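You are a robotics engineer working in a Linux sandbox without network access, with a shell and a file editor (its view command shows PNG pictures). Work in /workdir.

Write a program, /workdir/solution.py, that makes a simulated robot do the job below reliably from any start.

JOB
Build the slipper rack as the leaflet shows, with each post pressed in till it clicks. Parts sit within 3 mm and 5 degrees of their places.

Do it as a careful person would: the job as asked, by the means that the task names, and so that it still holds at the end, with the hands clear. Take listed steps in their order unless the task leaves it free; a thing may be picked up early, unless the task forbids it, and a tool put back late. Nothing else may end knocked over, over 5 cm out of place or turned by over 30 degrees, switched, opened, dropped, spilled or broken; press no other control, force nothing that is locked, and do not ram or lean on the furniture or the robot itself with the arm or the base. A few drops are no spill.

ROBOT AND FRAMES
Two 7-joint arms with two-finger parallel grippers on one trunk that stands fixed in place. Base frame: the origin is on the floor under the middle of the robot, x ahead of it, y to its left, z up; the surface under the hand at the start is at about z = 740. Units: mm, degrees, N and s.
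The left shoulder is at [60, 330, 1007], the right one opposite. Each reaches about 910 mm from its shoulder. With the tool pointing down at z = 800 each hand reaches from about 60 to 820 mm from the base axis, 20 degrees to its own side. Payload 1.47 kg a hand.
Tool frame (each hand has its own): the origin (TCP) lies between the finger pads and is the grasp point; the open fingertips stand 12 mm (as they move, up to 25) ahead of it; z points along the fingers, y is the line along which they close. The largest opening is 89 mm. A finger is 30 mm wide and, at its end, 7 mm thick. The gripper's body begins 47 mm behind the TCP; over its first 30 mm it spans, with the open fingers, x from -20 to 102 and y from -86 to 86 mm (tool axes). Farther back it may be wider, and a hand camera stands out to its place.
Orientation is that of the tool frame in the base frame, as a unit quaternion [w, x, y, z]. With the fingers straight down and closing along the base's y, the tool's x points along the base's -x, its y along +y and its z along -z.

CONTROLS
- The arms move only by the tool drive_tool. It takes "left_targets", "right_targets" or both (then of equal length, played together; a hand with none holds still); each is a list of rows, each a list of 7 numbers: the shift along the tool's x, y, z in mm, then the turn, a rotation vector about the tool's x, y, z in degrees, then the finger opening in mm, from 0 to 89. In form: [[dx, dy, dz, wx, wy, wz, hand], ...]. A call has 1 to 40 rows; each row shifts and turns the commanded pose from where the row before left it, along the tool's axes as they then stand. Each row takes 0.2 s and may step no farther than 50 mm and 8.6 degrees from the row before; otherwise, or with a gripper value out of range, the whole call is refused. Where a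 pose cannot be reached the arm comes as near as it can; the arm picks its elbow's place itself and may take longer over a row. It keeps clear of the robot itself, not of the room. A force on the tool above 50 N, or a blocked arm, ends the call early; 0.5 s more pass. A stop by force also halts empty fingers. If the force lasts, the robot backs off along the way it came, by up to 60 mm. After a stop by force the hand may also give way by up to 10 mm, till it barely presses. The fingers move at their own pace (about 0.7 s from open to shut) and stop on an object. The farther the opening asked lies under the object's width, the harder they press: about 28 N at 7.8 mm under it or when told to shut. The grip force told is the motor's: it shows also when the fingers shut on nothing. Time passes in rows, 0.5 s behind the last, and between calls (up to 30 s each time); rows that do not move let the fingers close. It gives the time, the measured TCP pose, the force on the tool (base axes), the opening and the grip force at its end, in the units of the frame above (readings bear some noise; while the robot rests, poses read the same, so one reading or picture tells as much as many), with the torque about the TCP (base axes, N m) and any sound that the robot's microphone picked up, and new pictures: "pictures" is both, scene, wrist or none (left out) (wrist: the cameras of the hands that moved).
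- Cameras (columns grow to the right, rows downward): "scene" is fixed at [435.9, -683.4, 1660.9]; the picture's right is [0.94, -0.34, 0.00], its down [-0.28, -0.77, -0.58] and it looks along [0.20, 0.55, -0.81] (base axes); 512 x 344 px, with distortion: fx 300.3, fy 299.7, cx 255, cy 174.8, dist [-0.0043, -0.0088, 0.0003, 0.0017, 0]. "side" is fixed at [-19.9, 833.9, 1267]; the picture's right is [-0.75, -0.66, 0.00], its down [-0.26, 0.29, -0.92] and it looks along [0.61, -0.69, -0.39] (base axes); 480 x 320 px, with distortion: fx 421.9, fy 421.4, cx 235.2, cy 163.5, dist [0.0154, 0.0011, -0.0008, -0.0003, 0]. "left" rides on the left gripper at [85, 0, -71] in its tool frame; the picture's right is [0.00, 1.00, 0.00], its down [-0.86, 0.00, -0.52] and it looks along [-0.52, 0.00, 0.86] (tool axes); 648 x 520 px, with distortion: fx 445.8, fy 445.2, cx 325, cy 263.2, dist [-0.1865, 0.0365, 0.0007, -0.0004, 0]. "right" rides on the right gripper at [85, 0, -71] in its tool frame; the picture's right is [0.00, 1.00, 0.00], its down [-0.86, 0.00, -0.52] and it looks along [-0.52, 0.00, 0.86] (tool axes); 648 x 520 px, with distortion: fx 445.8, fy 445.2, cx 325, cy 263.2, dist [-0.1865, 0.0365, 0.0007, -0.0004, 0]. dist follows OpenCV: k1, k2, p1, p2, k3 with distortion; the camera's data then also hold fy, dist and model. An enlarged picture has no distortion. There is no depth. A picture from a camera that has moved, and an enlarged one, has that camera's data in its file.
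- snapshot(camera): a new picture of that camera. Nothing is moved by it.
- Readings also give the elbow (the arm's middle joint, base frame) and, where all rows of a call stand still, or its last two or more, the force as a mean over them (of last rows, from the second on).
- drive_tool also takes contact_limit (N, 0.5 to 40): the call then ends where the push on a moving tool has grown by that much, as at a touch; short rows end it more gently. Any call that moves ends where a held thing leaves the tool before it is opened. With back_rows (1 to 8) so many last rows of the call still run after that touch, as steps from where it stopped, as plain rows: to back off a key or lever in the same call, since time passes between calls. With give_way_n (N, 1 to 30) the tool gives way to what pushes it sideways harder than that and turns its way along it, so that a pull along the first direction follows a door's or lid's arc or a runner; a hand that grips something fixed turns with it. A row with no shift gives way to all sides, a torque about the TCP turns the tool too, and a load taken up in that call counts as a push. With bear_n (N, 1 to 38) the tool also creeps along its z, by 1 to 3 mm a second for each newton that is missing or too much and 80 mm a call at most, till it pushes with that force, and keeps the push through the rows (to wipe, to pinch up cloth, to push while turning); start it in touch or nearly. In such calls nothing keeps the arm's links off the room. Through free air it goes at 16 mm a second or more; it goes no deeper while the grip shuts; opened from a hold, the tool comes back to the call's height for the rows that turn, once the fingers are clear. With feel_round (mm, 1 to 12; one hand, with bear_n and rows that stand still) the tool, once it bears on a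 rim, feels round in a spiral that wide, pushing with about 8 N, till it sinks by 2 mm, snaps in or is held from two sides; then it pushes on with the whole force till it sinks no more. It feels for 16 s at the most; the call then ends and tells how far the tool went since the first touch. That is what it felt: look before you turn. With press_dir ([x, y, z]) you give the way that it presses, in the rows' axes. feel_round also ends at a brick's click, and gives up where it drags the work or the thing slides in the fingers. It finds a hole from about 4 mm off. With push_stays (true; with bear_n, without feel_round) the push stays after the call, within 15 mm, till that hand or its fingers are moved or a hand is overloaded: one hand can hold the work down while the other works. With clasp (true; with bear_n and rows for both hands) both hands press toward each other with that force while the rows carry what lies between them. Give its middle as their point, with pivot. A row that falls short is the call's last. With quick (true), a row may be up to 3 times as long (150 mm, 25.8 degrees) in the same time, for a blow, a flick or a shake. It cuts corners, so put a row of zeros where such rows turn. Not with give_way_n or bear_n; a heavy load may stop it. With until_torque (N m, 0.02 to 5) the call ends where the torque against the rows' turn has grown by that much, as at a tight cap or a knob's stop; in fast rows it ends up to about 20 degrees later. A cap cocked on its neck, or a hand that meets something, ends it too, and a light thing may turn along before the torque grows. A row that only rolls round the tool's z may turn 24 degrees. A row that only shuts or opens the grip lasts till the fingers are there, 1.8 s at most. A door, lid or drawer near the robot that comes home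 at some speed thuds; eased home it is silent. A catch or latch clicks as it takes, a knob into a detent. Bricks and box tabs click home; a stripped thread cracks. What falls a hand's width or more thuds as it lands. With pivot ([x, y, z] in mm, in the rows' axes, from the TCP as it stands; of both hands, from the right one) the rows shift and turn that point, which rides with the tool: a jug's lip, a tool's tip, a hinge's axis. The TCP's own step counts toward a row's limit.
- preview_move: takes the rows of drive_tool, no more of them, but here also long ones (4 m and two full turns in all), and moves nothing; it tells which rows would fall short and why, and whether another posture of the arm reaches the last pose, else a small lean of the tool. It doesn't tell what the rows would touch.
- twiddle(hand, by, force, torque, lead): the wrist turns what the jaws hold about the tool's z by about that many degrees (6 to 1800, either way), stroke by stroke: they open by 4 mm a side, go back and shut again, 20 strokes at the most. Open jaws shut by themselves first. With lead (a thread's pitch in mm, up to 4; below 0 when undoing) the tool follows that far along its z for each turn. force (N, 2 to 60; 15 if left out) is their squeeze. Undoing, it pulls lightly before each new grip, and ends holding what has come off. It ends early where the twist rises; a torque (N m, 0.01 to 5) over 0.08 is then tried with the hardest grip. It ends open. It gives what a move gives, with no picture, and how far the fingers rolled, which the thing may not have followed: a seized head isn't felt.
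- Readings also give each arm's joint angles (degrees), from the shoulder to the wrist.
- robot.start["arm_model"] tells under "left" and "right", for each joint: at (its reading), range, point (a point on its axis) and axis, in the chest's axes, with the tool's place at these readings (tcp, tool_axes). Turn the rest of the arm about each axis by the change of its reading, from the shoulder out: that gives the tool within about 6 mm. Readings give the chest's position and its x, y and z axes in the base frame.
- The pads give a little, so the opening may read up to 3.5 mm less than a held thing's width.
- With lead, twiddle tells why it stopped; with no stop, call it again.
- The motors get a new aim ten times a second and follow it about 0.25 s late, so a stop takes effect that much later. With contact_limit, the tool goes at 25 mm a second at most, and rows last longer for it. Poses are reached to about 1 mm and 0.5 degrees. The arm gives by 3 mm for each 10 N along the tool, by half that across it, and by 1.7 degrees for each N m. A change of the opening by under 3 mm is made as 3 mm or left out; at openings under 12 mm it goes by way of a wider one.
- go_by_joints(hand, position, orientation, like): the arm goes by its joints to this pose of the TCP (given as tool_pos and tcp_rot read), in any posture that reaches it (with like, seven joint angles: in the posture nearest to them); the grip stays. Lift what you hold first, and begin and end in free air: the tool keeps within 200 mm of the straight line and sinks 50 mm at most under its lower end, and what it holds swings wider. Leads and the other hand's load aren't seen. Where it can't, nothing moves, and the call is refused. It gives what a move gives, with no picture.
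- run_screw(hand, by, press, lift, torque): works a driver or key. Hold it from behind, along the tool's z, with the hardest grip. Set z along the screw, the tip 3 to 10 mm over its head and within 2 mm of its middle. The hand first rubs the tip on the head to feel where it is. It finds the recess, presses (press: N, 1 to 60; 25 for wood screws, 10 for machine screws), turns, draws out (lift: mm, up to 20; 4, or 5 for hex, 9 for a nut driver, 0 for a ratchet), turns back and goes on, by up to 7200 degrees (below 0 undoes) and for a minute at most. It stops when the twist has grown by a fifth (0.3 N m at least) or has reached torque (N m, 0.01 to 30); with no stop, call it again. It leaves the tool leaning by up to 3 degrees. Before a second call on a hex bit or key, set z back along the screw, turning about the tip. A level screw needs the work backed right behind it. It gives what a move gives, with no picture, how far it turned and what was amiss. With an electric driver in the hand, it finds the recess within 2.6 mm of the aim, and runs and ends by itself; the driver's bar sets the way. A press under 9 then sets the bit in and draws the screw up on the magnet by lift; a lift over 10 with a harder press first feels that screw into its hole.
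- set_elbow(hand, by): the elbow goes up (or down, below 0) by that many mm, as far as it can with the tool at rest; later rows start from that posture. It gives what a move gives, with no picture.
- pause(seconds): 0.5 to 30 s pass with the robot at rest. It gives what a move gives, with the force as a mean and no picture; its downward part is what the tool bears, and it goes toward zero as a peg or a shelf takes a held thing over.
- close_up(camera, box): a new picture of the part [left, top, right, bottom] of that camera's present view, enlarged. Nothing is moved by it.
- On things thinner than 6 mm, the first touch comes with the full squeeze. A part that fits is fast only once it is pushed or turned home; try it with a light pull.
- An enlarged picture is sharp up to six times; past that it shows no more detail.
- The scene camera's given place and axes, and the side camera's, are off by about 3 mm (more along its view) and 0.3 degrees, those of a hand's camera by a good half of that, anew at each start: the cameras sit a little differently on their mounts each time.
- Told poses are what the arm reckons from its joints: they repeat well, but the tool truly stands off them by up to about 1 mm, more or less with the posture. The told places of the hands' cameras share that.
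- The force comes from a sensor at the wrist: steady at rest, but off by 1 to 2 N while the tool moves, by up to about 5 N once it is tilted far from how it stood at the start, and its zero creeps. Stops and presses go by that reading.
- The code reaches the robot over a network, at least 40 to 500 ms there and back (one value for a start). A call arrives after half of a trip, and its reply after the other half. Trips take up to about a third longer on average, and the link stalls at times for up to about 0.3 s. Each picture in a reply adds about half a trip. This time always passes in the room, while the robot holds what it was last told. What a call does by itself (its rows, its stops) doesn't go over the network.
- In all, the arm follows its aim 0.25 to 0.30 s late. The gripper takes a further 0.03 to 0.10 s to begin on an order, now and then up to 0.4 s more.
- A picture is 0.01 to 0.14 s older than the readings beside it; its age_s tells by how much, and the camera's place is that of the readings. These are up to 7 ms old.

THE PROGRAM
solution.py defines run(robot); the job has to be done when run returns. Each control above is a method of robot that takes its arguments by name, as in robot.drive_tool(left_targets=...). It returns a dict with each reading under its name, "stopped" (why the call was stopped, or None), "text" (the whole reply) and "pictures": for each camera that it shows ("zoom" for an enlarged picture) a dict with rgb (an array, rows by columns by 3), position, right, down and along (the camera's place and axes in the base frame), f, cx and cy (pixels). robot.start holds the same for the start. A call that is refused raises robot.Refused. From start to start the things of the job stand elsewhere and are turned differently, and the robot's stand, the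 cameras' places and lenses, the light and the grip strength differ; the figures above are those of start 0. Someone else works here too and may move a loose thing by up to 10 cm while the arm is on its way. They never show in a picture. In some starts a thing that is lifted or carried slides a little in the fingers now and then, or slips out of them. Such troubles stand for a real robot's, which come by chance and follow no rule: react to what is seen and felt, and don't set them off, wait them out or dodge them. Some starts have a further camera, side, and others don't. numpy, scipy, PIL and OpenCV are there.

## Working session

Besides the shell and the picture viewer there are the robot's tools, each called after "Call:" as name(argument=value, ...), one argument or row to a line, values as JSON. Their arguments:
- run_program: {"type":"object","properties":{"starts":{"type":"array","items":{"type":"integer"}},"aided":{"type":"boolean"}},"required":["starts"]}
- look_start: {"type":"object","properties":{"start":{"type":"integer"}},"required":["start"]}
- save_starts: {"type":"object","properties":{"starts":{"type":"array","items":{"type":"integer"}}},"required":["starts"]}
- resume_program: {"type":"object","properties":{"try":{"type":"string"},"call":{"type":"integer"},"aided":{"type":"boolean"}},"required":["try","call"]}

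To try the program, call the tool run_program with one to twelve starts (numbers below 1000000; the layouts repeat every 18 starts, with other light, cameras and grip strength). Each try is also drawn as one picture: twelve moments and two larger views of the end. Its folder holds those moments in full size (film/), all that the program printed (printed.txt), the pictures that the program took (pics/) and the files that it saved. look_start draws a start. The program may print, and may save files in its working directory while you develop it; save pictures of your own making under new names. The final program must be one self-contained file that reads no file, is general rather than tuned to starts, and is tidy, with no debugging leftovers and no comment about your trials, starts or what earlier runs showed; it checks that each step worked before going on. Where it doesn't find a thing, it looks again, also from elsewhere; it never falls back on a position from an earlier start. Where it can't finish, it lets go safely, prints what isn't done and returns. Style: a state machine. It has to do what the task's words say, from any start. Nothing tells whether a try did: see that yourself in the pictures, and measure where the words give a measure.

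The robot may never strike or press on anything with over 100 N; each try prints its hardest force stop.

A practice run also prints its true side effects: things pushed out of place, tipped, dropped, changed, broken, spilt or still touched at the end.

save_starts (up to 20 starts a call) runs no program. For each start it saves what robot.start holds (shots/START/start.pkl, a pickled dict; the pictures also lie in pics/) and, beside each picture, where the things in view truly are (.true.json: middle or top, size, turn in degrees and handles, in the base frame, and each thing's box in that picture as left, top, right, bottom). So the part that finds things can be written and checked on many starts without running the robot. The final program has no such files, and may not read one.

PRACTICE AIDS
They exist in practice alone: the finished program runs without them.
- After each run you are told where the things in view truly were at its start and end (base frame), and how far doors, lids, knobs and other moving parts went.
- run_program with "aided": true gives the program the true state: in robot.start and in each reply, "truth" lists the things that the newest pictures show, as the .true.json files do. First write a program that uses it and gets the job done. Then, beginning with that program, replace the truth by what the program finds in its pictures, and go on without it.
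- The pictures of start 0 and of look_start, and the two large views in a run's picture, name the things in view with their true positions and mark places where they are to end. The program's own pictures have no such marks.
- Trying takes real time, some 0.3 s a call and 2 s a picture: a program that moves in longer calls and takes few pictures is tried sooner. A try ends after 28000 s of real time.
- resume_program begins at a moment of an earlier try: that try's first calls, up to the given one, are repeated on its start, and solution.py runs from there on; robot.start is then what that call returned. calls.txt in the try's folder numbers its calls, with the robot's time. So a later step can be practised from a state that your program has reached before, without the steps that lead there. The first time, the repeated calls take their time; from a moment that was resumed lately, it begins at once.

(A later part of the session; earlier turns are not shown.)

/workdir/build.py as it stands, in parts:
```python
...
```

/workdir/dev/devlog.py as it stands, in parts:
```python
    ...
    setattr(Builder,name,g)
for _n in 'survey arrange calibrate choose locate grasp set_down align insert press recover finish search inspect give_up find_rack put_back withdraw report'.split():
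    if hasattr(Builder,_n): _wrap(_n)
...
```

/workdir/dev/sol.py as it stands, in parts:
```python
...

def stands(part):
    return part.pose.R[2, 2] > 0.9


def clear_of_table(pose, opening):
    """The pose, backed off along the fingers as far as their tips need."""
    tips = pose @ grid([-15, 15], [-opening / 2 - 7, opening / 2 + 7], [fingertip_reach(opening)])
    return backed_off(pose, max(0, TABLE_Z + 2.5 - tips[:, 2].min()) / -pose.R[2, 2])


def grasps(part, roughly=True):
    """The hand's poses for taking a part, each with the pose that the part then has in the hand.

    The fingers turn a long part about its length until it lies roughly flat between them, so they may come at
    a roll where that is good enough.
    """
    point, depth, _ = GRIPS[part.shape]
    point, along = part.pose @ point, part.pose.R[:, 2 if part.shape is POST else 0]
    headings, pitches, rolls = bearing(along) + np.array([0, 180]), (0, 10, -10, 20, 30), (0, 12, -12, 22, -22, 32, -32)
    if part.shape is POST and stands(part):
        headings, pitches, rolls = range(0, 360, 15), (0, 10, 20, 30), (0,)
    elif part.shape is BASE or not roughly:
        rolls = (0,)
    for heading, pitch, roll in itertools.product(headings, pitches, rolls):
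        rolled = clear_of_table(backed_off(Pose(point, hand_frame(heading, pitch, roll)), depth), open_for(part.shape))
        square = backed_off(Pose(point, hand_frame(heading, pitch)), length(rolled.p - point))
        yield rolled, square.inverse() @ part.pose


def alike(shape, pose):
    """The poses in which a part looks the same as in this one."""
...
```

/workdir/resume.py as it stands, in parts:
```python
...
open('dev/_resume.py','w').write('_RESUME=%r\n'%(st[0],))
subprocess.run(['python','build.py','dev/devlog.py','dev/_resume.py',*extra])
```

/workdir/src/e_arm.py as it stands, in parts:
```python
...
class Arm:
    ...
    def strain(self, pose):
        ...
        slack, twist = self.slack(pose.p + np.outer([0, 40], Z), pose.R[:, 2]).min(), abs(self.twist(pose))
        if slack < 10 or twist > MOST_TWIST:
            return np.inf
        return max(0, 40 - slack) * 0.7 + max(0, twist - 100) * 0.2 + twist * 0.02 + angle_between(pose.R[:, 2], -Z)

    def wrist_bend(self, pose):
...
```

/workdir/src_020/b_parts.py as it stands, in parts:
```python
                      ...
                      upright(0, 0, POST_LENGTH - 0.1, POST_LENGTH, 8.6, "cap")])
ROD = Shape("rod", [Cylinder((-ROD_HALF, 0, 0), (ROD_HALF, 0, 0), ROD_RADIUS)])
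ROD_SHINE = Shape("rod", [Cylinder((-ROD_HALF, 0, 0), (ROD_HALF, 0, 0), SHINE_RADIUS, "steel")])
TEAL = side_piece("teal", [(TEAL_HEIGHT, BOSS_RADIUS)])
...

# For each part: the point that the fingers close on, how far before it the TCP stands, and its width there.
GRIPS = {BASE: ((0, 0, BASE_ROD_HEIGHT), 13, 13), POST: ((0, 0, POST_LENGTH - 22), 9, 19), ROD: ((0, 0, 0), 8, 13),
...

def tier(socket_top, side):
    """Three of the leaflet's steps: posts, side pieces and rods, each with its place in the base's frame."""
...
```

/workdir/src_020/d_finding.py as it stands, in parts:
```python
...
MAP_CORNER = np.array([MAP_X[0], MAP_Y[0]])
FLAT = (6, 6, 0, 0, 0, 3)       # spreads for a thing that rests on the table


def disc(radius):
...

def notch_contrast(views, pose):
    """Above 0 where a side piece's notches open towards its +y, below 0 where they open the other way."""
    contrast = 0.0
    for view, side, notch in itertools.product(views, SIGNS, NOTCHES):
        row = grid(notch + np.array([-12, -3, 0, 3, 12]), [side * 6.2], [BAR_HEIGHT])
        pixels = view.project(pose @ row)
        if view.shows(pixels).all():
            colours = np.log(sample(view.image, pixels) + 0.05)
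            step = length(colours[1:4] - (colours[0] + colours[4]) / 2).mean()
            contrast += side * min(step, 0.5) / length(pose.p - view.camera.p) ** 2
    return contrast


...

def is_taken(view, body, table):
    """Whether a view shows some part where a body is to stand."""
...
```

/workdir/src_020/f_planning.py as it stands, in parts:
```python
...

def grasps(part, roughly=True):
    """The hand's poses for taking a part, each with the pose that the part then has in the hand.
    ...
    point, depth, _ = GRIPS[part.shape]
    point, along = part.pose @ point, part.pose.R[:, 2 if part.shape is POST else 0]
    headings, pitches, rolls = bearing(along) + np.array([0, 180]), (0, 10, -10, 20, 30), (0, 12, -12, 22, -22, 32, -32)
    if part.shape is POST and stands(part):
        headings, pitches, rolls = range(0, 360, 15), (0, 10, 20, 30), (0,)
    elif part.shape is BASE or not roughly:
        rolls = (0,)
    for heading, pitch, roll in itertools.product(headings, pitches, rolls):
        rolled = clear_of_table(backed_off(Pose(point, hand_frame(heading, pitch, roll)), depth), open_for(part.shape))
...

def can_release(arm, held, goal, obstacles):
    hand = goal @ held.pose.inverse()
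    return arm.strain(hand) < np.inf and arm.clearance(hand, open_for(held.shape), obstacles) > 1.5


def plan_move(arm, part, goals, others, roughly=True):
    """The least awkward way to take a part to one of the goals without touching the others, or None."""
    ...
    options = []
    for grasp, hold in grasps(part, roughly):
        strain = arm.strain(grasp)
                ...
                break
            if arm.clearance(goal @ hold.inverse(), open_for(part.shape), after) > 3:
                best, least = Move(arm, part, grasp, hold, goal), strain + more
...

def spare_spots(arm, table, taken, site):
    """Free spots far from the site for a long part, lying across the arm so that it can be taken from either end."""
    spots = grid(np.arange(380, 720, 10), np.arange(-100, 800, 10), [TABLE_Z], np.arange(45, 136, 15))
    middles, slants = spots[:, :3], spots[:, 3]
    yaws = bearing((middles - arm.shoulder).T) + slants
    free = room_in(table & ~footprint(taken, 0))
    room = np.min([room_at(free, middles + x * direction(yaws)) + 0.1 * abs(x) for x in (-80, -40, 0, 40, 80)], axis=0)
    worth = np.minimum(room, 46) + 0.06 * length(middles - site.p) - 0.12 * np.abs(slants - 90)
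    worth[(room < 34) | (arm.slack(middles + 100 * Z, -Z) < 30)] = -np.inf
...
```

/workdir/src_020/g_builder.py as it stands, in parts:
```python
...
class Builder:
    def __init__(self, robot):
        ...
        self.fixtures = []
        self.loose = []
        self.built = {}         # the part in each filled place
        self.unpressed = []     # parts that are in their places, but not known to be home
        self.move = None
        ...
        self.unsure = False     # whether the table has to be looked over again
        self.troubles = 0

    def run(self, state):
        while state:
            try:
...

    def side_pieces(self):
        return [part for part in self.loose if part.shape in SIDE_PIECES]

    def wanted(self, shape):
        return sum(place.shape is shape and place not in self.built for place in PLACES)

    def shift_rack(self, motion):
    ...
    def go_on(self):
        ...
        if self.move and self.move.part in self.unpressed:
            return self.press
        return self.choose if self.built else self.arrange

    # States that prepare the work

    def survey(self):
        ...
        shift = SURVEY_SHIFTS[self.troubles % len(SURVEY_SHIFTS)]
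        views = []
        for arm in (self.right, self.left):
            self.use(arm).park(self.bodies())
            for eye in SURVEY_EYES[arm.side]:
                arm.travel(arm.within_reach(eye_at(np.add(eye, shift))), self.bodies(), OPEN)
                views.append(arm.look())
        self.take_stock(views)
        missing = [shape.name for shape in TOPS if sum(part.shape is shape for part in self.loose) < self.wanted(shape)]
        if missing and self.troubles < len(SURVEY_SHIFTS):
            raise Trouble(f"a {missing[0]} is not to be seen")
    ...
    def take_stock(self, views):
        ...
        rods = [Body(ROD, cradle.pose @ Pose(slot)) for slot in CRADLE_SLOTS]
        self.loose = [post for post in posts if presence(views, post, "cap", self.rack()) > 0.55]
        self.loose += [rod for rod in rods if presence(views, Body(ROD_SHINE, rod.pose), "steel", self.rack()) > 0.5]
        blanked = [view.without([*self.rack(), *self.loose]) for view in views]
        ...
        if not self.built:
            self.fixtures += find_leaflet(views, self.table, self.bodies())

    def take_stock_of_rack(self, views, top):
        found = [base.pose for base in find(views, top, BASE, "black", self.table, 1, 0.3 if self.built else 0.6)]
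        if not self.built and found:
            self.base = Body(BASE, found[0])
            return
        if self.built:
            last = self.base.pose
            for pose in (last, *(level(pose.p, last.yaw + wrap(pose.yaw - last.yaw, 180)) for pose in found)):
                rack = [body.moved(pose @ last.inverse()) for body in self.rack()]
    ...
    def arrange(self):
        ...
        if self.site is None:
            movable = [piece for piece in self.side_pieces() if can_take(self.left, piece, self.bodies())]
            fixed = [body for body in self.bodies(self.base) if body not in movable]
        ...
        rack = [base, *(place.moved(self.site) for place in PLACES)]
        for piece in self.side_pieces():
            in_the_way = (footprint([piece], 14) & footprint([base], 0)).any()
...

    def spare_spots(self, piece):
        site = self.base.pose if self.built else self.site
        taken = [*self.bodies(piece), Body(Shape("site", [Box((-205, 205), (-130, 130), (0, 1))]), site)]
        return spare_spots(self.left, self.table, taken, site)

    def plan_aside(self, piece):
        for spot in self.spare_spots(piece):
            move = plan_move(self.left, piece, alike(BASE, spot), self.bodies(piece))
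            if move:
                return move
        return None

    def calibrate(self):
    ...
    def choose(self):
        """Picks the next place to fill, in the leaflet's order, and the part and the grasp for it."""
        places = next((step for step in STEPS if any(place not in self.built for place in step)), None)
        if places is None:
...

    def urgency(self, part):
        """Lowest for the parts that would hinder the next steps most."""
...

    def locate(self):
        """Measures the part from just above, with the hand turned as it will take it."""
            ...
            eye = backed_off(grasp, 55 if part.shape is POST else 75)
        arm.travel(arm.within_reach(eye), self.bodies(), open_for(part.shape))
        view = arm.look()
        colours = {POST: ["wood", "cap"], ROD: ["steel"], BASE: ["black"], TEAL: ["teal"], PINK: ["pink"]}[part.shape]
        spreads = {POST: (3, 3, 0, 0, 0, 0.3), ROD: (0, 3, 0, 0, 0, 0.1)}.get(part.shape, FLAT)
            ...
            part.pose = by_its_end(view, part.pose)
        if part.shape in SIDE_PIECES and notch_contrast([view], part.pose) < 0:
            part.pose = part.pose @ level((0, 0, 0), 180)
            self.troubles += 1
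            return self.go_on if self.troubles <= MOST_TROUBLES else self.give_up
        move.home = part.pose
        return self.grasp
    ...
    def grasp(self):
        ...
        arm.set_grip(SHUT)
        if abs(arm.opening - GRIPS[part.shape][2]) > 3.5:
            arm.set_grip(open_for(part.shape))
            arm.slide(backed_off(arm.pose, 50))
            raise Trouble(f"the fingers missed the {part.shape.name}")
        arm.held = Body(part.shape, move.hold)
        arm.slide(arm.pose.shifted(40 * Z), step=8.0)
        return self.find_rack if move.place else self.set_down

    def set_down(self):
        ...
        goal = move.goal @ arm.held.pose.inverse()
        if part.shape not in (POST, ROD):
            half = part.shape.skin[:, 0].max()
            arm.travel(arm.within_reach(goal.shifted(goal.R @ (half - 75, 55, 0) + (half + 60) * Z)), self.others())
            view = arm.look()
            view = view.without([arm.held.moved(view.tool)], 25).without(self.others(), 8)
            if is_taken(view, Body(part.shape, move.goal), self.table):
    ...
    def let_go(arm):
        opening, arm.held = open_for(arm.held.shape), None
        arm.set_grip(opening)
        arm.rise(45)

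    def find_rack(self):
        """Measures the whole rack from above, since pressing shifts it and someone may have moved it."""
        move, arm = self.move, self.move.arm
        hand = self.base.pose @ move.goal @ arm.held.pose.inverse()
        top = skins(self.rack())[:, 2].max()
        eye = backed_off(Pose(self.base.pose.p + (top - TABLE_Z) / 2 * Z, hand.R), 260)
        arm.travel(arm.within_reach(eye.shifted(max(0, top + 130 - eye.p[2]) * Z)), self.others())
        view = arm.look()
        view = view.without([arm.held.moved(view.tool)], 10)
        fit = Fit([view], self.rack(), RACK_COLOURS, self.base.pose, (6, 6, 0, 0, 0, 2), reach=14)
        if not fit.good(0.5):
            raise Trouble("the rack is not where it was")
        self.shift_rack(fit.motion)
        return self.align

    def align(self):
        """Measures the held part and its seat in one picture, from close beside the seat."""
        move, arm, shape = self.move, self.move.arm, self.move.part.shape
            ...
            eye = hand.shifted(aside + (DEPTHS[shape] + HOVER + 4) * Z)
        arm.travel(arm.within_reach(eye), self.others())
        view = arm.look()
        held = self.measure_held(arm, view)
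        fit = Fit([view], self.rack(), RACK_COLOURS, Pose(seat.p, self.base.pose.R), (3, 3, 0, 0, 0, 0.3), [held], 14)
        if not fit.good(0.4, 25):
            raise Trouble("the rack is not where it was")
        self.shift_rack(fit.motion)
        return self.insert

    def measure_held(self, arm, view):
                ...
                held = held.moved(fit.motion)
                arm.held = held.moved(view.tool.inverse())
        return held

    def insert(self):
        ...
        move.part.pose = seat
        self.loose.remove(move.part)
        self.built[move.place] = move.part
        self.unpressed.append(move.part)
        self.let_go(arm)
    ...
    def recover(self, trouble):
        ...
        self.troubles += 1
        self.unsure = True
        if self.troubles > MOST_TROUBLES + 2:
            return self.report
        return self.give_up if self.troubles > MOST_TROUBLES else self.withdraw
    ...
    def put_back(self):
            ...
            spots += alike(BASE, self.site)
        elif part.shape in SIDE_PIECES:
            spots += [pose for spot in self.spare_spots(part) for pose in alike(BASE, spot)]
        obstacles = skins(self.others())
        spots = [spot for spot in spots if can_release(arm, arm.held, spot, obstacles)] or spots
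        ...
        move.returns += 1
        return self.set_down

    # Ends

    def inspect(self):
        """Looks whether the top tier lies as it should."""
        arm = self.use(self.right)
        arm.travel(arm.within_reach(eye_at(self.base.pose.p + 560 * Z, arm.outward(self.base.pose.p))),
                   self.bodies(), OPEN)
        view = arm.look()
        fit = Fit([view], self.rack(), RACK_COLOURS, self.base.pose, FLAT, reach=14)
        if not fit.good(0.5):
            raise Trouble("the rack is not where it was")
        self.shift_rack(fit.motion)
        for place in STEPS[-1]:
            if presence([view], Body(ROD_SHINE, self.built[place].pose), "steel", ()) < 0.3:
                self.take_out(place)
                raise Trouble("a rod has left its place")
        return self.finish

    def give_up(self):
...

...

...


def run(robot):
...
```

```bash
cd /workdir
python - <<'EOF'
import re
def sub(path, old, new, count=1):
    s=open(path).read()
    assert s.count(old)>=1, (path, old)
    assert count!=1 or s.count(old)==1, (path, old, s.count(old))
    open(path,'w').write(s.replace(old,new))

# ---- parts
p='src/b_parts.py'
sub(p,'''ROD = Shape("rod", [Cylinder((-ROD_HALF, 0, 0), (ROD_HALF, 0, 0), ROD_RADIUS)])
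''','''POST_SHINE = Shape("post", [*POST.solids[:3], upright(0, 0, PEG_LENGTH + 4, POST_LENGTH - 1.2, 5.5, "steel")])
ROD = Shape("rod", [Cylinder((-ROD_HALF, 0, 0), (ROD_HALF, 0, 0), ROD_RADIUS)])
''')
sub(p,'''# For each part: the point that the fingers close on''','''# For each part: its shape as it stands out when it lies on the table, and its main colour.
LOOKS = {POST: (POST_SHINE, "steel"), ROD: (ROD_SHINE, "steel"), TEAL: (TEAL, "teal"), PINK: (PINK, "pink")}
# For each part: the point that the fingers close on''')
sub(p,'''def tier(socket_top, side):''','''def stands(part):
    return part.pose.R[2, 2] > 0.8


def long_axis(part):
    return part.pose.R[:, 2 if part.shape is POST else 0]


def middle_of(shape):
    looks, colour = LOOKS[shape]
    return np.mean([solid.pose.p for solid in looks.solids if solid.colour == colour], axis=0)


def lying(shape, frame):
    """The pose of a part that is turned so and rests on a level top, with its middle over the origin."""
    return Pose(frame @ middle_of(shape) * (-1, -1, 0) - (shape.skin @ frame[2]).min() * Z, frame)


def ways_to_lie(shape):
    if shape is POST:
        return [lying(POST, turn(yaw * Z) @ turn(90 * Y)) for yaw in (0, 180)]
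    return [lying(shape, turn(roll * X)) for roll in ((0,) if shape is ROD else (0, 180, 90, -90))]


def roll_of(piece):
    """How far a side piece is rolled about its length from standing, to the nearest quarter turn."""
    return 90 * round(bearing(piece.pose.R[2, :0:-1]) / 90)


def tier(socket_top, side):''')

# ---- finding
p='src/d_finding.py'
sub(p,'''def notch_contrast(views, pose):
    """Above 0 where a side piece's notches open towards its +y, below 0 where they open the other way."""
    contrast = 0.0
    for view, side, notch in itertools.product(views, SIGNS, NOTCHES):
        row = grid(notch + np.array([-12, -3, 0, 3, 12]), [side * 6.2], [BAR_HEIGHT])
        pixels = view.project(pose @ row)
        if view.shows(pixels).all():
            colours = np.log(sample(view.image, pixels) + 0.05)
            step = length(colours[1:4] - (colours[0] + colours[4]) / 2).mean()
            contrast += side * min(step, 0.5) / length(pose.p - view.camera.p) ** 2
    return contrast
''','''def notch_contrast(views, pose):
    """How much more a side piece's notches show on its +y side than on the other; near 0 where it has fallen over."""
    steps = []
    for view, notch in itertools.product(views, NOTCHES):
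        pixels = view.project(pose @ grid(notch + np.array([-12, -3, 0, 3, 12]), [-6.2, 6.2], [BAR_HEIGHT]))
        if view.shows(pixels).all():
            colours = np.log(sample(view.image, pixels) + 0.05).reshape(5, 2, 3)
            steps.append(np.minimum(length(colours[1:4] - (colours[0] + colours[4]) / 2).mean(0), 0.5) @ SIGNS)
    return np.mean(steps or 0.0)
''')
sub(p,'''def is_taken(view, body, table):''','''def find_lying(top, shape, within, count):
    """Up to so many parts that may lie any way, roughly where they show in a top view."""
    looks, colour = LOOKS[shape]
    found = top.matches(Body(looks, ways_to_lie(shape)[0].shifted(TABLE_Z * Z)), colour, within, count, 0.2)
    return [Body(shape, body.pose) for body in found]


def measure_stray(views, part, others):
    """The pose of a part that lies any way and at any height, from two views."""
    shape, (looks, colour) = part.shape, LOOKS[part.shape]
    within = footprint([part], 70)
    blanked = [view.without(others) for view in views]

    def overlap(height):
        return np.all([within, *(TopView([view], height).coloured(colour) for view in blanked)], axis=0).sum()

    height = max(range(10, int(views[0].camera.p[2] - TABLE_Z) - 200, 12), key=overlap)
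    found = find_lying(TopView(blanked, height), shape, within, 1)
    if not found:
        raise Trouble(f"the {shape.name} is not where it was")
    spot = found[0].pose @ ways_to_lie(shape)[0].inverse()
    fits = []
    for way in ways_to_lie(shape):
        pose = spot.shifted(max(0, height - (way @ middle_of(shape))[2] - 10) * Z) @ way
        spreads = (6, 6, 8, 4 if shape in SIDE_PIECES else 0, 6, 3)
        fit = Fit(views, [Body(looks, pose)], [colour, "black"], Pose(pose @ middle_of(shape), spot.R), spreads, others)
        fits.append((fit, fit.motion @ pose))
    fit, pose = max(fits, key=lambda result: result[0].share)
    if shape in SIDE_PIECES and abs(pose.R[2, 2]) > 0.7:
        upright_pose = fits[0][1]
        notched = abs(notch_contrast(views, upright_pose)) > NOTCHED
        pose = facing_right_way(views, upright_pose) if notched else fits[1][1]
    if not fit.good(0.45):
        raise Trouble(f"it is not clear how the {shape.name} lies")
    return pose


def is_taken(view, body, table):''')
sub(p,'''FLAT = (6, 6, 0, 0, 0, 3)       # spreads for a thing that rests on the table
''','''FLAT = (6, 6, 0, 0, 0, 3)       # spreads for a thing that rests on the table
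NOTCHED = 0.1                   # the least notch contrast of a side piece that stands
''')

# ---- arm
p='src/e_arm.py'
sub(p,'''        if slack < 10 or twist > MOST_TWIST:
            return np.inf
        return max(0, 40 - slack) * 0.7 + max(0, twist - 100) * 0.2 + twist * 0.02 + angle_between(pose.R[:, 2], -Z)
''','''        lean = angle_between(pose.R[:, 2], -Z)
        if slack < 10 or twist > MOST_TWIST or lean > 44 and (twist > 115 or self.wrist_bend(pose) < 20):
            return np.inf
        return max(0, 40 - slack) * 0.7 + max(0, twist - 100) * 0.2 + twist * 0.02 + lean
''')
EOF
sed -n 1,60p dev/off.py
```

```text
import sys,pickle,json,glob,subprocess,time
sys.path.insert(0,'/workdir/dev')
open('/workdir/dev/sol.py','w').write(''.join(open(f).read() for f in sorted(glob.glob('/workdir/src/*.py'))))
from sol import *
np.set_printoptions(precision=2,suppress=True,linewidth=160)
def truth(s):
    seen={}
    for f in glob.glob(f'/workdir/shots/{s%18}/pics/*.true.json'):
        for t in json.load(open(f))['things']: seen[(t['name'],tuple(t['centre']))]=t
    out={}
    for k in sorted(seen): out.setdefault(k[0].split()[0] if 'side' in k[0] else k[0].split()[1],[]).append(seen[k])
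    return out
def draw(view,edges=(),sc=2,mask=True):
    im=cv2.resize(view.rgb[:,:,::-1],None,fx=sc,fy=sc,interpolation=cv2.INTER_CUBIC)
    if mask:
        cs,_=cv2.findContours(cv2.resize(view.hidden,None,fx=sc,fy=sc).astype(np.uint8),cv2.RETR_LIST,cv2.CHAIN_APPROX_SIMPLE);cv2.drawContours(im,cs,-1,(255,0,0),1)
    for e in edges:
        if e.view is not view: continue
        m=e.misses(Pose())
        for p,mm in zip(e.pixels,m): cv2.circle(im,tuple(((p+.5)*sc-.5).round().astype(int)),1,(0,255,0) if abs(mm)<1 else (0,0,255),-1)
    return im
```

```bash
cd /workdir; python - <<'EOF'
def sub(path, old, new, count=1):
    s=open(path).read()
    assert s.count(old)>=1, (path, old)
    assert count!=1 or s.count(old)==1, (path, old, s.count(old))
    open(path,'w').write(s.replace(old,new))
p='src/f_planning.py'
sub(p,'''def stands(part):
    return part.pose.R[2, 2] > 0.9


''','''def width_of(held):
    """The width of a held part between the fingers."""
    on_its_side = held.shape in SIDE_PIECES and abs(held.pose.R[1, 2]) > 0.7
    return BAR_HEIGHT - 5 if on_its_side else GRIPS[held.shape][2]


def way_out(hand):
    """The shift by which a hand leaves a part before it rises. Rolled over, it goes sideways and tips the part."""
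    return -45 * unit(hand.R[:, 2] * (1, 1, 0)) * (abs(hand.R[2, 1]) > 0.7)


def way_to_lay(part):
    """How a part is laid on a spot: as it lies, or a fallen side piece so that it tips on towards its feet."""
    if part.shape is POST:
        return ways_to_lie(POST)[0]
    roll = roll_of(part)
    if not roll:
        return Pose()
    return Pose(28 * Z, turn((roll - 55 * np.sign(roll)) * X)) @ Pose(-middle_of(part.shape))


''')
sub(p,'''def grasps(part, roughly=True):''','''def grasps(part, roughly=True, shift=0.0):''')
sub(p,'''    point, along = part.pose @ point, part.pose.R[:, 2 if part.shape is POST else 0]
    headings, pitches, rolls = bearing(along) + np.array([0, 180]), (0, 10, -10, 20, 30), (0, 12, -12, 22, -22, 32, -32)
    if part.shape is POST and stands(part):
        headings, pitches, rolls = range(0, 360, 15), (0, 10, 20, 30), (0,)
    elif part.shape is BASE or not roughly:
        rolls = (0,)
''','''    headings, pitches = bearing(long_axis(part)) + np.array([0, 180]), (0, 10, -10, 20, 30)
    rolls = (0, 12, -12, 22, -22, 32, -32) if roughly and part.shape is not BASE else (0,)
    if part.shape is POST and stands(part):
        headings, pitches, rolls = range(0, 360, 15), (0, 10, 20, 30), (0,)
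    elif part.shape is POST:
        point, pitches = middle_of(POST), (0, 35, 50)
    elif part.shape in SIDE_PIECES and not stands(part):
        depth += 6
    point = part.pose @ point + shift * long_axis(part)
''')
sub(p,'''def can_release(arm, held, goal, obstacles):
    hand = goal @ held.pose.inverse()
    return arm.strain(hand) < np.inf and arm.clearance(hand, open_for(held.shape), obstacles) > 1.5


def plan_move(arm, part, goals, others, roughly=True):''','''def release_gap(arm, shape, hand, obstacles):
    poses = [hand, hand.shifted(way_out(hand))] if way_out(hand).any() else [hand]
    return min(arm.clearance(pose, open_for(shape), obstacles) for pose in poses)


def can_release(arm, held, goal, obstacles):
    hand = goal @ held.pose.inverse()
    return arm.strain(hand) < np.inf and release_gap(arm, held.shape, hand, obstacles) > 1.5


def plan_move(arm, part, goals, others, roughly=True, shift=0.0):''')
sub(p,'in grasps(part, roughly):','in grasps(part, roughly, shift):')
sub(p,'if arm.clearance(goal @ hold.inverse(), open_for(part.shape), after) > 3:','if release_gap(arm, part.shape, goal @ hold.inverse(), after) > 3:')
sub(p,'''def spare_spots(arm, table, taken, site):
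    """Free spots far from the site for a long part, lying across the arm so that it can be taken from either end."""
    spots = grid(np.arange(380, 720, 10), np.arange(-100, 800, 10), [TABLE_Z], np.arange(45, 136, 15))
    middles, slants = spots[:, :3], spots[:, 3]
    yaws = bearing((middles - arm.shoulder).T) + slants
''','''def spare_spots(arm, table, taken, site, slant):
    """Free spots far from the site for a long part that lies at about this slant to the arm."""
    spots = grid(np.arange(380, 720, 10), np.arange(-100, 800, 10), [TABLE_Z], np.arange(-45, 46, 15))
    middles, swerves = spots[:, :3], spots[:, 3]
    yaws = bearing((middles - arm.shoulder).T) + slant + swerves
''')
sub(p,'0.12 * np.abs(slants - 90)','0.12 * np.abs(swerves)')

p='src/g_builder.py'
sub(p,'''        self.loose = []
        self.built''','''        self.loose = []
        self.strays = []        # loose parts that may lie any way
        self.built''')
sub(p,'''    def side_pieces(self):
        return [part for part in self.loose if part.shape in SIDE_PIECES]

    def wanted(self, shape):
        return sum(place.shape is shape and place not in self.built for place in PLACES)
''','''    def ready(self, *shapes):
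        return [part for part in self.loose if part.shape in shapes and part not in self.strays]

    def wanted(self, shape):
        return sum(place.shape is shape and place not in self.built for place in PLACES)

    def missing(self, shape):
        return max(0, self.wanted(shape) - sum(part.shape is shape for part in self.loose))

    def next_places(self):
        """The free places of the first step that is not done."""
        return next(filter(None, ([place for place in step if place not in self.built] for step in STEPS)), [])

    def free_slots(self):
        slots = [self.fixtures[1].pose @ Pose(slot) for slot in CRADLE_SLOTS]
        return [slot for slot in slots if all(length(rod.pose.p - slot.p) > 25 for rod in self.ready(ROD))]

    def arm_for(self, shape):
        return self.right if shape is ROD else self.left
''')
sub(p,'''            return self.press
        return self.choose if self.built else self.arrange
''','''            return self.press
        if self.strays:
            return self.tidy
        return self.choose if self.built else self.arrange
''')
sub(p,'''            for eye in SURVEY_EYES[arm.side]:
                arm.travel(arm.within_reach(eye_at(np.add(eye, shift))), self.bodies(), OPEN)
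                views.append(arm.look())
        self.take_stock(views)
        missing = [shape.name for shape in TOPS if sum(part.shape is shape for part in self.loose) < self.wanted(shape)]
''','''            views += [arm.look_from(eye_at(np.add(eye, shift)), self.bodies(), OPEN) for eye in SURVEY_EYES[arm.side]]
        self.take_stock(views)
        missing = [shape.name for shape in TOPS if self.missing(shape)]
''')
sub(p,'''        self.loose = [post for post in posts if presence(views, post, "cap", self.rack()) > 0.55]
''','''        untouched = [part for part in self.ready(*TOPS) if not (self.move and part is self.move.part)]
        self.loose = [post for post in posts if presence(views, post, "cap", self.rack()) > 0.55]
''')
sub(p,'''            self.fixtures += find_leaflet(views, self.table, self.bodies())
''','''            self.fixtures += find_leaflet(views, self.table, self.bodies())
        self.strays = [part for part in self.loose if self.move and self.troubles and part.shape is not POST and not any(
            other.shape is part.shape and length(other.pose.p - part.pose.p) < 6 for other in untouched)]
        for shape in filter(self.missing, TOPS if self.move else ()):
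            known = [body for body in self.bodies() if body.shape not in (HOLDER, CRADLE)]
            found = find_lying(TopView([view.without(known) for view in views], 18), shape, self.table,
                               self.missing(shape))
            self.loose += found
            self.strays += found
''')
sub(p,'movable = [piece for piece in self.side_pieces() if','movable = [piece for piece in self.ready(*SIDE_PIECES) if')
sub(p,'for piece in self.side_pieces():','for piece in self.ready(*SIDE_PIECES):')
sub(p,'''    def spare_spots(self, piece):
        site = self.base.pose if self.built else self.site
        taken = [*self.bodies(piece), Body(Shape("site", [Box((-205, 205), (-130, 130), (0, 1))]), site)]
        return spare_spots(self.left, self.table, taken, site)

    def plan_aside(self, piece):
        for spot in self.spare_spots(piece):
            move = plan_move(self.left, piece, alike(BASE, spot), self.bodies(piece))
            if move:
                return move
        return None
''','''    def spare_poses(self, part):
        """Lists of poses in which a part may be laid aside, the best list first.

        A side piece that stands is laid across the arm, so that it can be taken from either end.
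        """
        if part.shape is ROD:
            return [alike(ROD, slot) for slot in self.free_slots()]
        site = self.base.pose if self.built else self.site or self.base.pose
        taken = [*self.bodies(part), Body(Shape("site", [Box((-205, 205), (-130, 130), (0, 1))]), site)]
        spots = spare_spots(self.left, self.table, taken, site, 90 * stands(part))
        yaws = (0,) if part.shape is POST else (0, 180)
        return [[spot @ level((0, 0, 0), yaw) @ way_to_lay(part) for yaw in yaws] for spot in spots]

    def plan_aside(self, part):
        shifts = {POST: (0,), ROD: (0, -60, 60)}.get(part.shape, (0, -35, 35))
        moves = (plan_move(self.arm_for(part.shape), part, goals, self.bodies(part), shift=shift)
                 for shift, goals in itertools.product(shifts, self.spare_poses(part)))
        return next(filter(None, moves), None)

    def plan_into_rack(self, part):
        for place in self.next_places():
            if place.shape is part.shape:
                move = plan_move(self.arm_for(part.shape), part, alike(part.shape, self.base.pose @ place.pose),
                                 self.bodies(part), part.shape not in SIDE_PIECES)
                if move:
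                    move.place, move.goal = place, self.base.pose.inverse() @ move.goal
                    return move
        return None
''')
sub(p,'''            views = []
            for pose in poses:
                arm.travel(arm.within_reach(pose), self.bodies(), OPEN)
                views.append(arm.look())
            calibration''','''            views = [arm.look_from(pose, self.bodies(), OPEN) for pose in poses]
            calibration''')
s=open(p).read()
a=s.index('        places = next((step for step in STEPS');b=s.index('    def urgency(')
s=s[:a]+'''        if not self.next_places():
            return self.inspect
        shape = self.next_places()[0].shape
        parts = sorted(self.ready(shape), key=self.urgency)
        self.move = next(filter(None, map(self.plan_into_rack, parts)), None)
        if self.move:
            return self.find_rack
        self.move = next(filter(None, map(self.plan_aside, parts if shape in SIDE_PIECES else ())), None)
        if self.move:
            return self.locate
        raise Trouble(f"no {shape.name} can be taken to its place")

'''+s[b:]
a=s.index('    def find_rack(self):');b=s.index('    def align(self):')
s=s[:a]+s[b:]
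s=s.replace('''    def locate(self):''','''    def find_rack(self):
        """Measures the rack, which pressing shifts, with the hand turned as it will bring the part."""
        move, arm = self.move, self.use(self.move.arm)
        hand = self.base.pose @ move.goal @ move.hold.inverse()
        top = skins(self.rack())[:, 2].max()
        eye = backed_off(Pose(self.base.pose.p + (top - TABLE_Z) / 2 * Z, hand.R), 260)
        view = arm.look_from(eye.shifted(max(0, top + 130 - eye.p[2]) * Z), self.bodies(), open_for(move.part.shape))
        self.fit_rack(view, self.base.pose, (6, 6, 0, 0, 0, 2))
        return self.locate

    def fit_rack(self, view, frame, spreads, blockers=()):
        fit = Fit([view], self.rack(), RACK_COLOURS, frame, spreads, blockers, 14)
        if not (fit.good(0.4, 25) if blockers else fit.good(0.5)):
            raise Trouble("the rack is not where it was")
        self.shift_rack(fit.motion)

    def locate(self):''')
open(p,'w').write(s)
sub(p,'''        arm.travel(arm.within_reach(eye), self.bodies(), open_for(part.shape))
        view = arm.look()
        colours''','''        view = arm.look_from(eye, self.bodies(), open_for(part.shape))
        colours''')
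sub(p,'''        if part.shape in SIDE_PIECES and notch_contrast([view], part.pose) < 0:
            part.pose = part.pose @ level((0, 0, 0), 180)
            self.troubles += 1
            return self.go_on if self.troubles <= MOST_TROUBLES else self.give_up
''','''        if part.shape in SIDE_PIECES and notch_contrast([view], part.pose) < NOTCHED:
            raise Trouble(f"the {part.shape.name} does not stand as it seemed to")
''')
sub(p,'''        if abs(arm.opening - GRIPS[part.shape][2]) > 3.5:
''','''        held = Body(part.shape, move.hold)
        if abs(arm.opening - width_of(held)) > 3.5:
''')
sub(p,'''        arm.held = Body(part.shape, move.hold)
''','''        arm.held = held
''')
sub(p,'return self.find_rack if move.place else self.set_down','return self.align if move.place else self.set_down')
sub(p,'''        if part.shape not in (POST, ROD):
            half = part.shape.skin[:, 0].max()
            arm.travel(arm.within_reach(goal.shifted(goal.R @ (half - 75, 55, 0) + (half + 60) * Z)), self.others())
            view = arm.look()
''','''        if part.shape not in (POST, ROD) and part not in self.strays:
            half = part.shape.skin[:, 0].max()
            view = arm.look_from(goal.shifted(goal.R @ (half - 75, 55, 0) + (half + 60) * Z), self.others())
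''')
sub(p,'''        arm.set_grip(opening)
        arm.rise(45)
''','''        arm.set_grip(opening)
        if way_out(arm.pose).any():
            arm.slide(arm.pose.shifted(way_out(arm.pose)), step=5.0)
        arm.rise(45)
''')
sub(p,'''        arm.travel(arm.within_reach(eye), self.others())
        view = arm.look()
        held = self.measure_held(arm, view)
        fit = Fit([view], self.rack(), RACK_COLOURS, Pose(seat.p, self.base.pose.R), (3, 3, 0, 0, 0, 0.3), [held], 14)
        if not fit.good(0.4, 25):
            raise Trouble("the rack is not where it was")
        self.shift_rack(fit.motion)
''','''        view = arm.look_from(eye, self.others())
        self.fit_rack(view, Pose(seat.p, self.base.pose.R), (3, 3, 0, 0, 0, 0.3), [self.measure_held(arm, view)])
''')
sub(p,'''        self.loose.remove(move.part)
''','''        self.loose.remove(move.part)
        self.strays = [part for part in self.strays if part is not move.part]
''')
sub(p,'''            self.troubles = 0
            return self.choose
        if move.tries > MOST_TRIES:
            return self.choose if proud < 3 else self.give_up''','''            self.troubles = 0
            return self.go_on
        if move.tries > MOST_TRIES:
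            return self.choose if proud < 3 else self.give_up''')
sub(p,'''        elif part.shape in SIDE_PIECES:
            spots += [pose for spot in self.spare_spots(part) for pose in alike(BASE, spot)]
''','''        elif part.shape in SIDE_PIECES:
            spots += itertools.chain(*self.spare_poses(part))
''')
sub(p,'''        return self.set_down

    # Ends
''','''        return self.set_down

    def tidy(self):
        """Takes a close look at each stray part, and sets out to lay it as it is wanted."""
        for part in list(self.strays):
            self.examine(part)
            if self.lies_ready(part):
                self.strays.remove(part)
                continue
            self.move = part.shape is POST and self.plan_into_rack(part) or self.plan_aside(part)
            if self.move:
                self.troubles += 1
                return self.grasp if self.troubles <= MOST_TROUBLES else self.give_up
        return self.choose if self.built else self.arrange

    def examine(self, part):
        arm, middle = self.use(self.arm_for(part.shape)), part.pose @ middle_of(part.shape)
        others = self.bodies(part)
        around = skins([part, *(body for body in others if body.shape in (BASE, *TOPS))])
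        top = around[length((around - middle)[:, :2]) < 70, 2].max()
        eye = np.r_[middle[:2], top + (350 if part.shape is ROD else 250)]
        across = unit(np.cross(Z, long_axis(part)))
        views = [arm.look_from(eye_at(eye + side * 60 * across, arm.outward(middle)), self.bodies(), OPEN)
                 for side in SIGNS]
        part.pose = measure_stray(views, part, [body for body in others if body.shape not in (HOLDER, CRADLE)])

    def lies_ready(self, part):
        """Whether a part lies as it did in the kit; if so, it gets that very pose."""
        poses = [level(np.r_[part.pose.p[:2], TABLE_Z], part.pose.yaw)]
        if part.shape is ROD:
            poses = [pose for slot in self.free_slots() for pose in alike(ROD, slot)]
        for pose in poses:
            if length(pose @ part.shape.skin - part.skin()).max() < 7:
                part.pose = pose
                return True
        return False

    # Ends
''')
sub(p,'''        arm.travel(arm.within_reach(eye_at(self.base.pose.p + 560 * Z, arm.outward(self.base.pose.p))),
                   self.bodies(), OPEN)
        view = arm.look()
        fit = Fit([view], self.rack(), RACK_COLOURS, self.base.pose, FLAT, reach=14)
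        if not fit.good(0.5):
            raise Trouble("the rack is not where it was")
        self.shift_rack(fit.motion)
''','''        view = arm.look_from(eye_at(self.base.pose.p + 560 * Z, arm.outward(self.base.pose.p)), self.bodies(), OPEN)
        self.fit_rack(view, self.base.pose, FLAT)
''')
sub('dev/devlog.py','put_back withdraw report','put_back withdraw report tidy')
EOF
cat > dev/t21.py <<'EOF'
from rv import *
import os
runs=[r for r in sorted(os.listdir('/workdir/runs')) if r[:3] in('020','019')]
allc=[]
for r in runs:
    vs=load(r);out=[]
    for v in vs:
        if v.state=='locate' and v.part is not None and v.part.shape in SIDE_PIECES:
            f=Fit([v],[v.part],[v.part.shape.name],v.part.pose,FLAT,[b for b in v.bodies if b is not v.part],22)
            out.append('%s%.2f/%.2f'%(v.part.shape.name[0],f.share,notch_contrast([v],f.pose)))
    print(r,*out)
EOF
python dev/t21.py
```

```text
019_start28 t0.87/0.37 t0.85/0.30 p0.87/0.42 p0.88/0.40 p0.85/0.43 p0.86/0.42 p0.86/0.39
019_start29 t0.90/0.40 t0.90/0.37 p0.00/-0.01 p0.87/0.44 p0.87/0.43 p0.87/0.46
019_start30 t0.80/0.39 t0.93/0.38 t0.90/0.36 p0.88/0.44 p0.87/0.43 p0.87/0.41
019_start31 t0.87/0.34 p0.88/0.41 t0.85/0.33 t0.84/0.26 t0.89/0.32 p0.87/0.41 p0.88/0.40 p0.87/0.41
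019_start32 t0.89/0.31 t0.91/0.42 p0.87/0.39 p0.88/0.41 p0.77/-0.42 p0.89/0.42 p0.88/0.40
019_start33 t0.90/0.31 t0.90/0.33 p0.88/0.41 p0.91/0.29 p0.87/0.34 p0.77/-0.36 p0.86/0.35
019_start34 t0.86/0.35 t0.91/0.42 p0.86/0.41 p0.86/0.39 p0.88/0.38 p0.47/0.47 p0.49/0.48 p0.47/0.48 p0.47/0.48
019_start35 t0.91/0.24 t0.92/0.36 p0.86/0.43 p0.85/0.44
019_start36 t0.88/0.39 t0.86/0.38 p0.81/0.33 t0.88/0.40 t0.87/0.34 p0.89/0.40 p0.88/0.42 p0.91/0.38 p0.89/0.40 p0.89/0.43 p0.91/0.40 p0.88/0.40
019_start42 p0.77/-0.42 p0.86/0.44 t0.84/0.39 t0.93/0.40 p0.90/0.40 p0.90/0.46 p0.88/0.41
019_start44
019_start45 t0.80/0.37 p0.85/0.44 t0.91/0.42 t0.92/0.39 p0.88/0.42 p0.91/0.38 p0.91/0.39 p0.89/0.40 p0.89/0.38 p0.89/0.40 p0.89/0.38
020_start46 t0.93/0.42 t0.84/0.39 p0.87/0.40 p0.92/0.39 p0.86/0.39
020_start47 t0.90/0.42 t0.88/0.37 p0.87/0.45 p0.88/0.40
020_start48 t0.91/0.39 t0.92/0.35 t0.86/0.35 p0.88/0.41 p0.85/0.48 p0.87/0.36
020_start49
020_start50 t0.90/0.35 t0.91/0.40 p0.87/0.45 p0.88/0.40
020_start51 t0.92/0.38 t0.76/-0.33 t0.88/0.39 p0.86/0.41 p0.88/0.30 p0.85/0.44
020_start52 t0.84/0.32 t0.88/0.37 p0.88/0.37 p0.88/0.36
020_start53 t0.89/0.42 t0.90/0.40 p0.85/0.45 p0.86/0.42
020_start54 t0.88/0.39 t0.87/0.41 p0.88/0.45 t0.90/0.39 t0.88/0.36 p0.88/0.46 p0.81/-0.42 p0.87/0.44 p0.89/0.39 p0.89/0.43
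020_start55 t0.85/0.35 t0.90/0.35 t0.89/0.28 p0.90/0.44 p0.86/0.43
020_start61 t0.91/0.40 t0.84/0.40 p0.87/0.44 p0.85/0.31 p0.88/0.44
020_start62 t0.91/0.30 t0.90/0.31 p0.91/0.41 p0.98/0.30 p0.90/0.36
```

```bash
cd /workdir; for k in post rod base; do echo $k $(cat runs/020_*/log.txt runs/019_*/log.txt | grep -v '#' | grep -A1 "^> locate.* $k " | grep -o 'share [0-9.]*' | cut -d' ' -f2 | sort -n | head -6); done
python - <<'EOF'
def sub(path, old, new, count=1):
    s=open(path).read()
    assert s.count(old)==1, (path, old, s.count(old))
    open(path,'w').write(s.replace(old,new))
p='src/g_builder.py'
sub(p,'''        if part.shape in SIDE_PIECES and notch_contrast([view], part.pose) < NOTCHED:
            raise Trouble(f"the {part.shape.name} does not stand as it seemed to")
''','''        if part.shape in SIDE_PIECES:
            contrast = notch_contrast([view], part.pose)
            if abs(contrast) < NOTCHED or not fit.good(0.6):
                raise Trouble(f"the {part.shape.name} does not stand upright")
            if contrast < 0:
                part.pose = part.pose @ level((0, 0, 0), 180)
                return self.once_more(self.go_on)
''')
sub(p,'''                self.troubles += 1
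                return self.grasp if self.troubles <= MOST_TROUBLES else self.give_up
''','''                return self.once_more(self.grasp)
''')
sub(p,'''    # States that prepare the work
''','''    def once_more(self, state):
        """Goes to a state that makes up for a mishap, unless there have been too many."""
        self.troubles += 1
        return state if self.troubles <= MOST_TROUBLES else self.give_up

    # States that prepare the work
''')
sub(p,'''        self.troubles += 1
        self.unsure = True
        if self.troubles > MOST_TROUBLES + 2:
            return self.report
        return self.give_up if self.troubles > MOST_TROUBLES else self.withdraw
''','''        self.unsure = True
        return self.report if self.troubles > MOST_TROUBLES + 1 else self.once_more(self.withdraw)
''')
sub(p,'filter(self.missing, TOPS if self.move else ())','filter(self.missing, TOPS)')
EOF
cat >> dev/devlog.py <<'EOF'
_ms=measure_stray
def measure_stray(views,part,others):
    p=_ms(views,part,others);b=Body(part.shape,p)
    log('   stray',part.shape.name,'mid',p@middle_of(part.shape),'axis',long_axis(b)*10,'roll',round(bearing(p.R[2,:0:-1])),'notch %.2f'%notch_contrast(views,p));return p
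_lf=Arm.look_from
def look_from(self,pose,*a):
    v=_lf(self,pose,*a)
    if v.tool.p[2]-pose.p[2]>7: log('   eye raised',round(v.tool.p[2]-pose.p[2]))
    return v
Arm.look_from=look_from
EOF
cat > dev/x1.py <<'EOF'
def until(b,state,end):
    while state and state!=end:
        try: state=state()
        except Trouble as t: state=b.recover(t)
def experiment(b):
    b.strays=[]
    for a in (b.left,b.right): a.table_colour=None
    until(b,b.survey,b.choose)
    for shape,roll,h in ((PINK,75,45),(TEAL,75,45),(TEAL,-75,45),(PINK,-75,45)):
        b.troubles=0
        part=b.ready(shape)[0]
        b.move=b.plan_aside(part)
        b.locate();b.grasp()
        arm=b.left
        g=b.move.goal@arm.held.pose.inverse()
        arm.travel(Pose(g.p+h*Z,hand_frame(arm.outward(g.p))),b.others())
        arm.slide(Pose(arm.pose.p,arm.pose.R@turn(roll*X)))
        arm.held=None;arm.set_grip(60);arm.rise(40)
        until(b,b.recover(Trouble('test')),b.choose)
EOF
grep -n '^> choose' runs/020_start46/log.txt | head -2
```

```text
post 0.52 0.53 0.59 0.60 0.61 0.61
rod 0.64 0.66 0.73 0.79 0.80 0.82
base 0.59 0.62 0.69 0.73 0.73 0.74
98:> choose t 196.4 call 69
130:> choose t 249.7 call 90
```

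```bash
cd /workdir; python resume.py 020_start46 69 choose dev/x1.py; for r in runs/020_* runs/019_*; do echo $r $(grep -v '#' $r/log.txt | grep -A1 "^> locate.* post " | grep -o 'share [0-9.]*' | cut -d' ' -f2); done
```

```text
[(69, 'choose')]
runs/020_start46 0.88 0.73 0.89 0.76 0.71 0.85 0.75 0.67
runs/020_start47 0.79 0.86 0.61 0.73 0.52 0.61 0.61 0.59
runs/020_start48 0.80 0.72 0.85 0.76 0.87 0.79 0.81 0.84
runs/020_start49
runs/020_start50 0.70 0.80 0.79 0.82 0.71 0.77 0.79 0.76
runs/020_start51 0.73 0.70 0.78 0.77 0.65 0.82 0.79 0.76
runs/020_start52 0.76 0.73 0.74 0.80 0.84 0.73 0.72 0.76
runs/020_start53 0.87 0.83 0.79 0.80 0.87 0.80 0.86 0.94
runs/020_start54 0.85 0.88 0.73 0.87 0.70 0.85 0.76 0.76
runs/020_start55 0.75 0.64 0.83 0.79 0.67 0.74 0.82 0.70
runs/020_start61 0.79 0.81 0.81 0.77 0.71 0.67 0.77 0.82
runs/020_start62 0.72 0.73 0.76 0.71 0.72 0.73 0.79 0.93
runs/019_start28 0.76 0.74 0.79 0.64 0.84 0.76 0.81 0.76
runs/019_start29 0.85 0.86 0.68 0.73 0.63 0.81 0.77 0.74
runs/019_start30 0.86 0.91 0.95 0.89 0.88 0.84 0.81 0.87
runs/019_start31 0.69 0.60 0.74 0.68 0.63 0.81 0.79 0.83
runs/019_start32 0.74 0.67 0.77 0.66 0.70 0.75 0.77 0.75
runs/019_start33 0.82 0.76 0.81 0.87 0.71 0.76 0.71 0.65
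runs/019_start34 0.76 0.88 0.87 0.86 0.84 0.77 0.78 0.75
runs/019_start35 0.80 0.75 0.78 0.63 0.71 0.84 0.83 0.84
runs/019_start36 0.81 0.81 0.76 0.69 0.66 0.77 0.75 0.76
runs/019_start42 0.85 0.79 0.72 0.85 0.75 0.75 0.69 0.89
runs/019_start44 0.70 0.75 0.69 0.86
runs/019_start45 0.83 0.66 0.85 0.82 0.73 0.71 0.78 0.53
```

Call:
resume_program(
  try="020_start46",
  call=69,
)

```text
start 46: the program ran to its end; ended at 268 s after 27 calls; force stops 0; side effects: slipper top side is still touched; slipper middle post is still touched; picture: runs/021_start46/film.png
truly, at the start (base frame, mm): rack base middle [665.0, 82.0, 753.0], turned 111.0 degrees; teal side piece middle [441.0, 380.0, 761.0], turned 1.0 degrees; teal side piece middle [547.0, 534.0, 761.0], turned 168.0 degrees; shelf rod middle [625.0, -146.0, 762.0], turned 90.0 degrees; shelf rod middle [625.0, -184.0, 762.0], turned 90.0 degrees; shelf rod middle [625.0, -226.0, 762.0], turned 90.0 degrees; pink side piece middle [868.0, 544.0, 754.0], turned -93.0 degrees; pink side piece middle [635.0, 499.0, 754.0], turned -163.0 degrees; shelf rod middle [625.0, -266.0, 762.0], turned 90.0 degrees; shelf rod middle [625.0, -304.0, 762.0], turned 90.0 degrees; shelf rod middle [625.0, -344.0, 762.0], turned 90.0 degrees; rack post middle [720.0, 470.0, 799.0], turned -90.0 degrees; rack post middle [720.0, 420.0, 799.0], turned -90.0 degrees; rack post middle [720.0, 370.0, 799.0], turned -90.0 degrees; rack post middle [720.0, 320.0, 799.0], turned -90.0 degrees; rack post middle [770.0, 470.0, 799.0], turned -90.0 degrees
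truly, at the end (base frame, mm): rack base middle [517.0, 106.0, 753.0], turned 90.0 degrees; teal side piece middle [441.0, 380.0, 761.0], turned 1.0 degrees; teal side piece middle [547.0, 534.0, 761.0], turned 168.0 degrees; shelf rod middle [625.0, -146.0, 762.0], turned 90.0 degrees; shelf rod middle [625.0, -184.0, 762.0], turned 90.0 degrees; shelf rod middle [625.0, -226.0, 762.0], turned 90.0 degrees; pink side piece middle [652.0, 701.0, 802.0], turned -62.0 degrees; pink side piece middle [635.0, 499.0, 754.0], turned -163.0 degrees; shelf rod middle [625.0, -266.0, 762.0], turned 90.0 degrees; shelf rod middle [625.0, -304.0, 762.0], turned 90.0 degrees; shelf rod middle [625.0, -344.0, 762.0], turned 90.0 degrees; rack post middle [720.0, 470.0, 799.0], turned -90.0 degrees; rack post middle [720.0, 420.0, 799.0], turned -90.0 degrees; rack post middle [720.0, 370.0, 799.0], turned -90.0 degrees; rack post middle [720.0, 320.0, 799.0], turned -90.0 degrees; rack post middle [770.0, 470.0, 799.0], turned -90.0 degrees
CRASH ne 1962, in experiment
    arm.slide(Pose(arm.pose.p,arm.pose.R@turn(roll*X)))
    ~~~~~~~~~^^^^^^^^^^^^^^^^^^^^^^^^^^^^^^^^^^^^^^^^^^
  File "solution.py", line 1058, in slide
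    raise Trouble(f"the {self.side} hand was stopped on its way")
<run_path>.Trouble: the left hand was stopped on its way
```

```bash
cd /workdir; grep -v '^ *presence' runs/021_start46/log.txt | tail -22 | cut -c1-250
```

```text
    #88 l n2 [785.7 548.7 837. ] h-3.1 l30.2 F [-0.3  0.2 -0.4] w 32.5 J 4 55 -34 74 60 39 -56 
   fit v[5] pink pink [-0.5 -0.7  0.   0.   0.   0.2  0.1] share 0.97 n 329 [867.8 544.7 740. ] h177.3 l0.0
> grasp t 247.7 call 88
    #89 l n5 [799.4 547.5 816.5] h-2.8 l29.6 F [-0.3 -0.1 -0.1] w 32.5 J 2 59 -33 68 59 40 -54 
    #90 l n2 [799.2 548.  814.2] h-2.9 l30.0 F [-0.4  0.  -0.3] w 32.5 J 2 59 -32 69 60 39 -55 
    #91 l n13 [824.2 546.4 771.5] h-2.3 l30.3 F [-0.3  0.3 -0.8] w 32.5 J -2 69 -30 57 59 38 -51 
    #92 l n1 [824.4 546.3 771.6] h-2.3 l30.3 F [0.3 0.6 0.9] w 17.1 J -1 69 -30 57 59 38 -51 
    #93 l n6 [823.8 547.5 810.3] h-2.3 l30.2 F [-0.4  0.2 -1.1] w 16.8 J -1 65 -32 59 57 41 -49 
    #94 l n12 [642.1 660.6 821.2] h29.4 l1.5 F [-1.4 -0.6  5.6] w 17.1 J -1 58 -48 70 43 68 -20 
    #95 l n2 [640.8 659.9 817.2] h29.5 l0.1 F [-1.1 -0.8  5.5] w 17.1 J -2 59 -48 68 42 70 -19 
    #96 l n12 [640.  659.4 815.5] h29.0 l67.6 F [-0.8  0.5 -0.5] w 16.8 J 10 91 -71 42 8 85 11 ['the left wrist leant on something, up to 29 N', 'stops so far: 1', 'stopped in row 12 (left hand): the arm was blocked; the commanded pose is now the mea
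Traceback (most recent call last):
  File "solution.py", line 1926, in run
    if 'experiment' in globals(): experiment(b)
                                  ~~~~~~~~~~^^^
  File "solution.py", line 1962, in experiment
    arm.slide(Pose(arm.pose.p,arm.pose.R@turn(roll*X)))
    ~~~~~~~~~^^^^^^^^^^^^^^^^^^^^^^^^^^^^^^^^^^^^^^^^^^
  File "solution.py", line 1058, in slide
    raise Trouble(f"the {self.side} hand was stopped on its way")
<run_path>.Trouble: the left hand was stopped on its way
```

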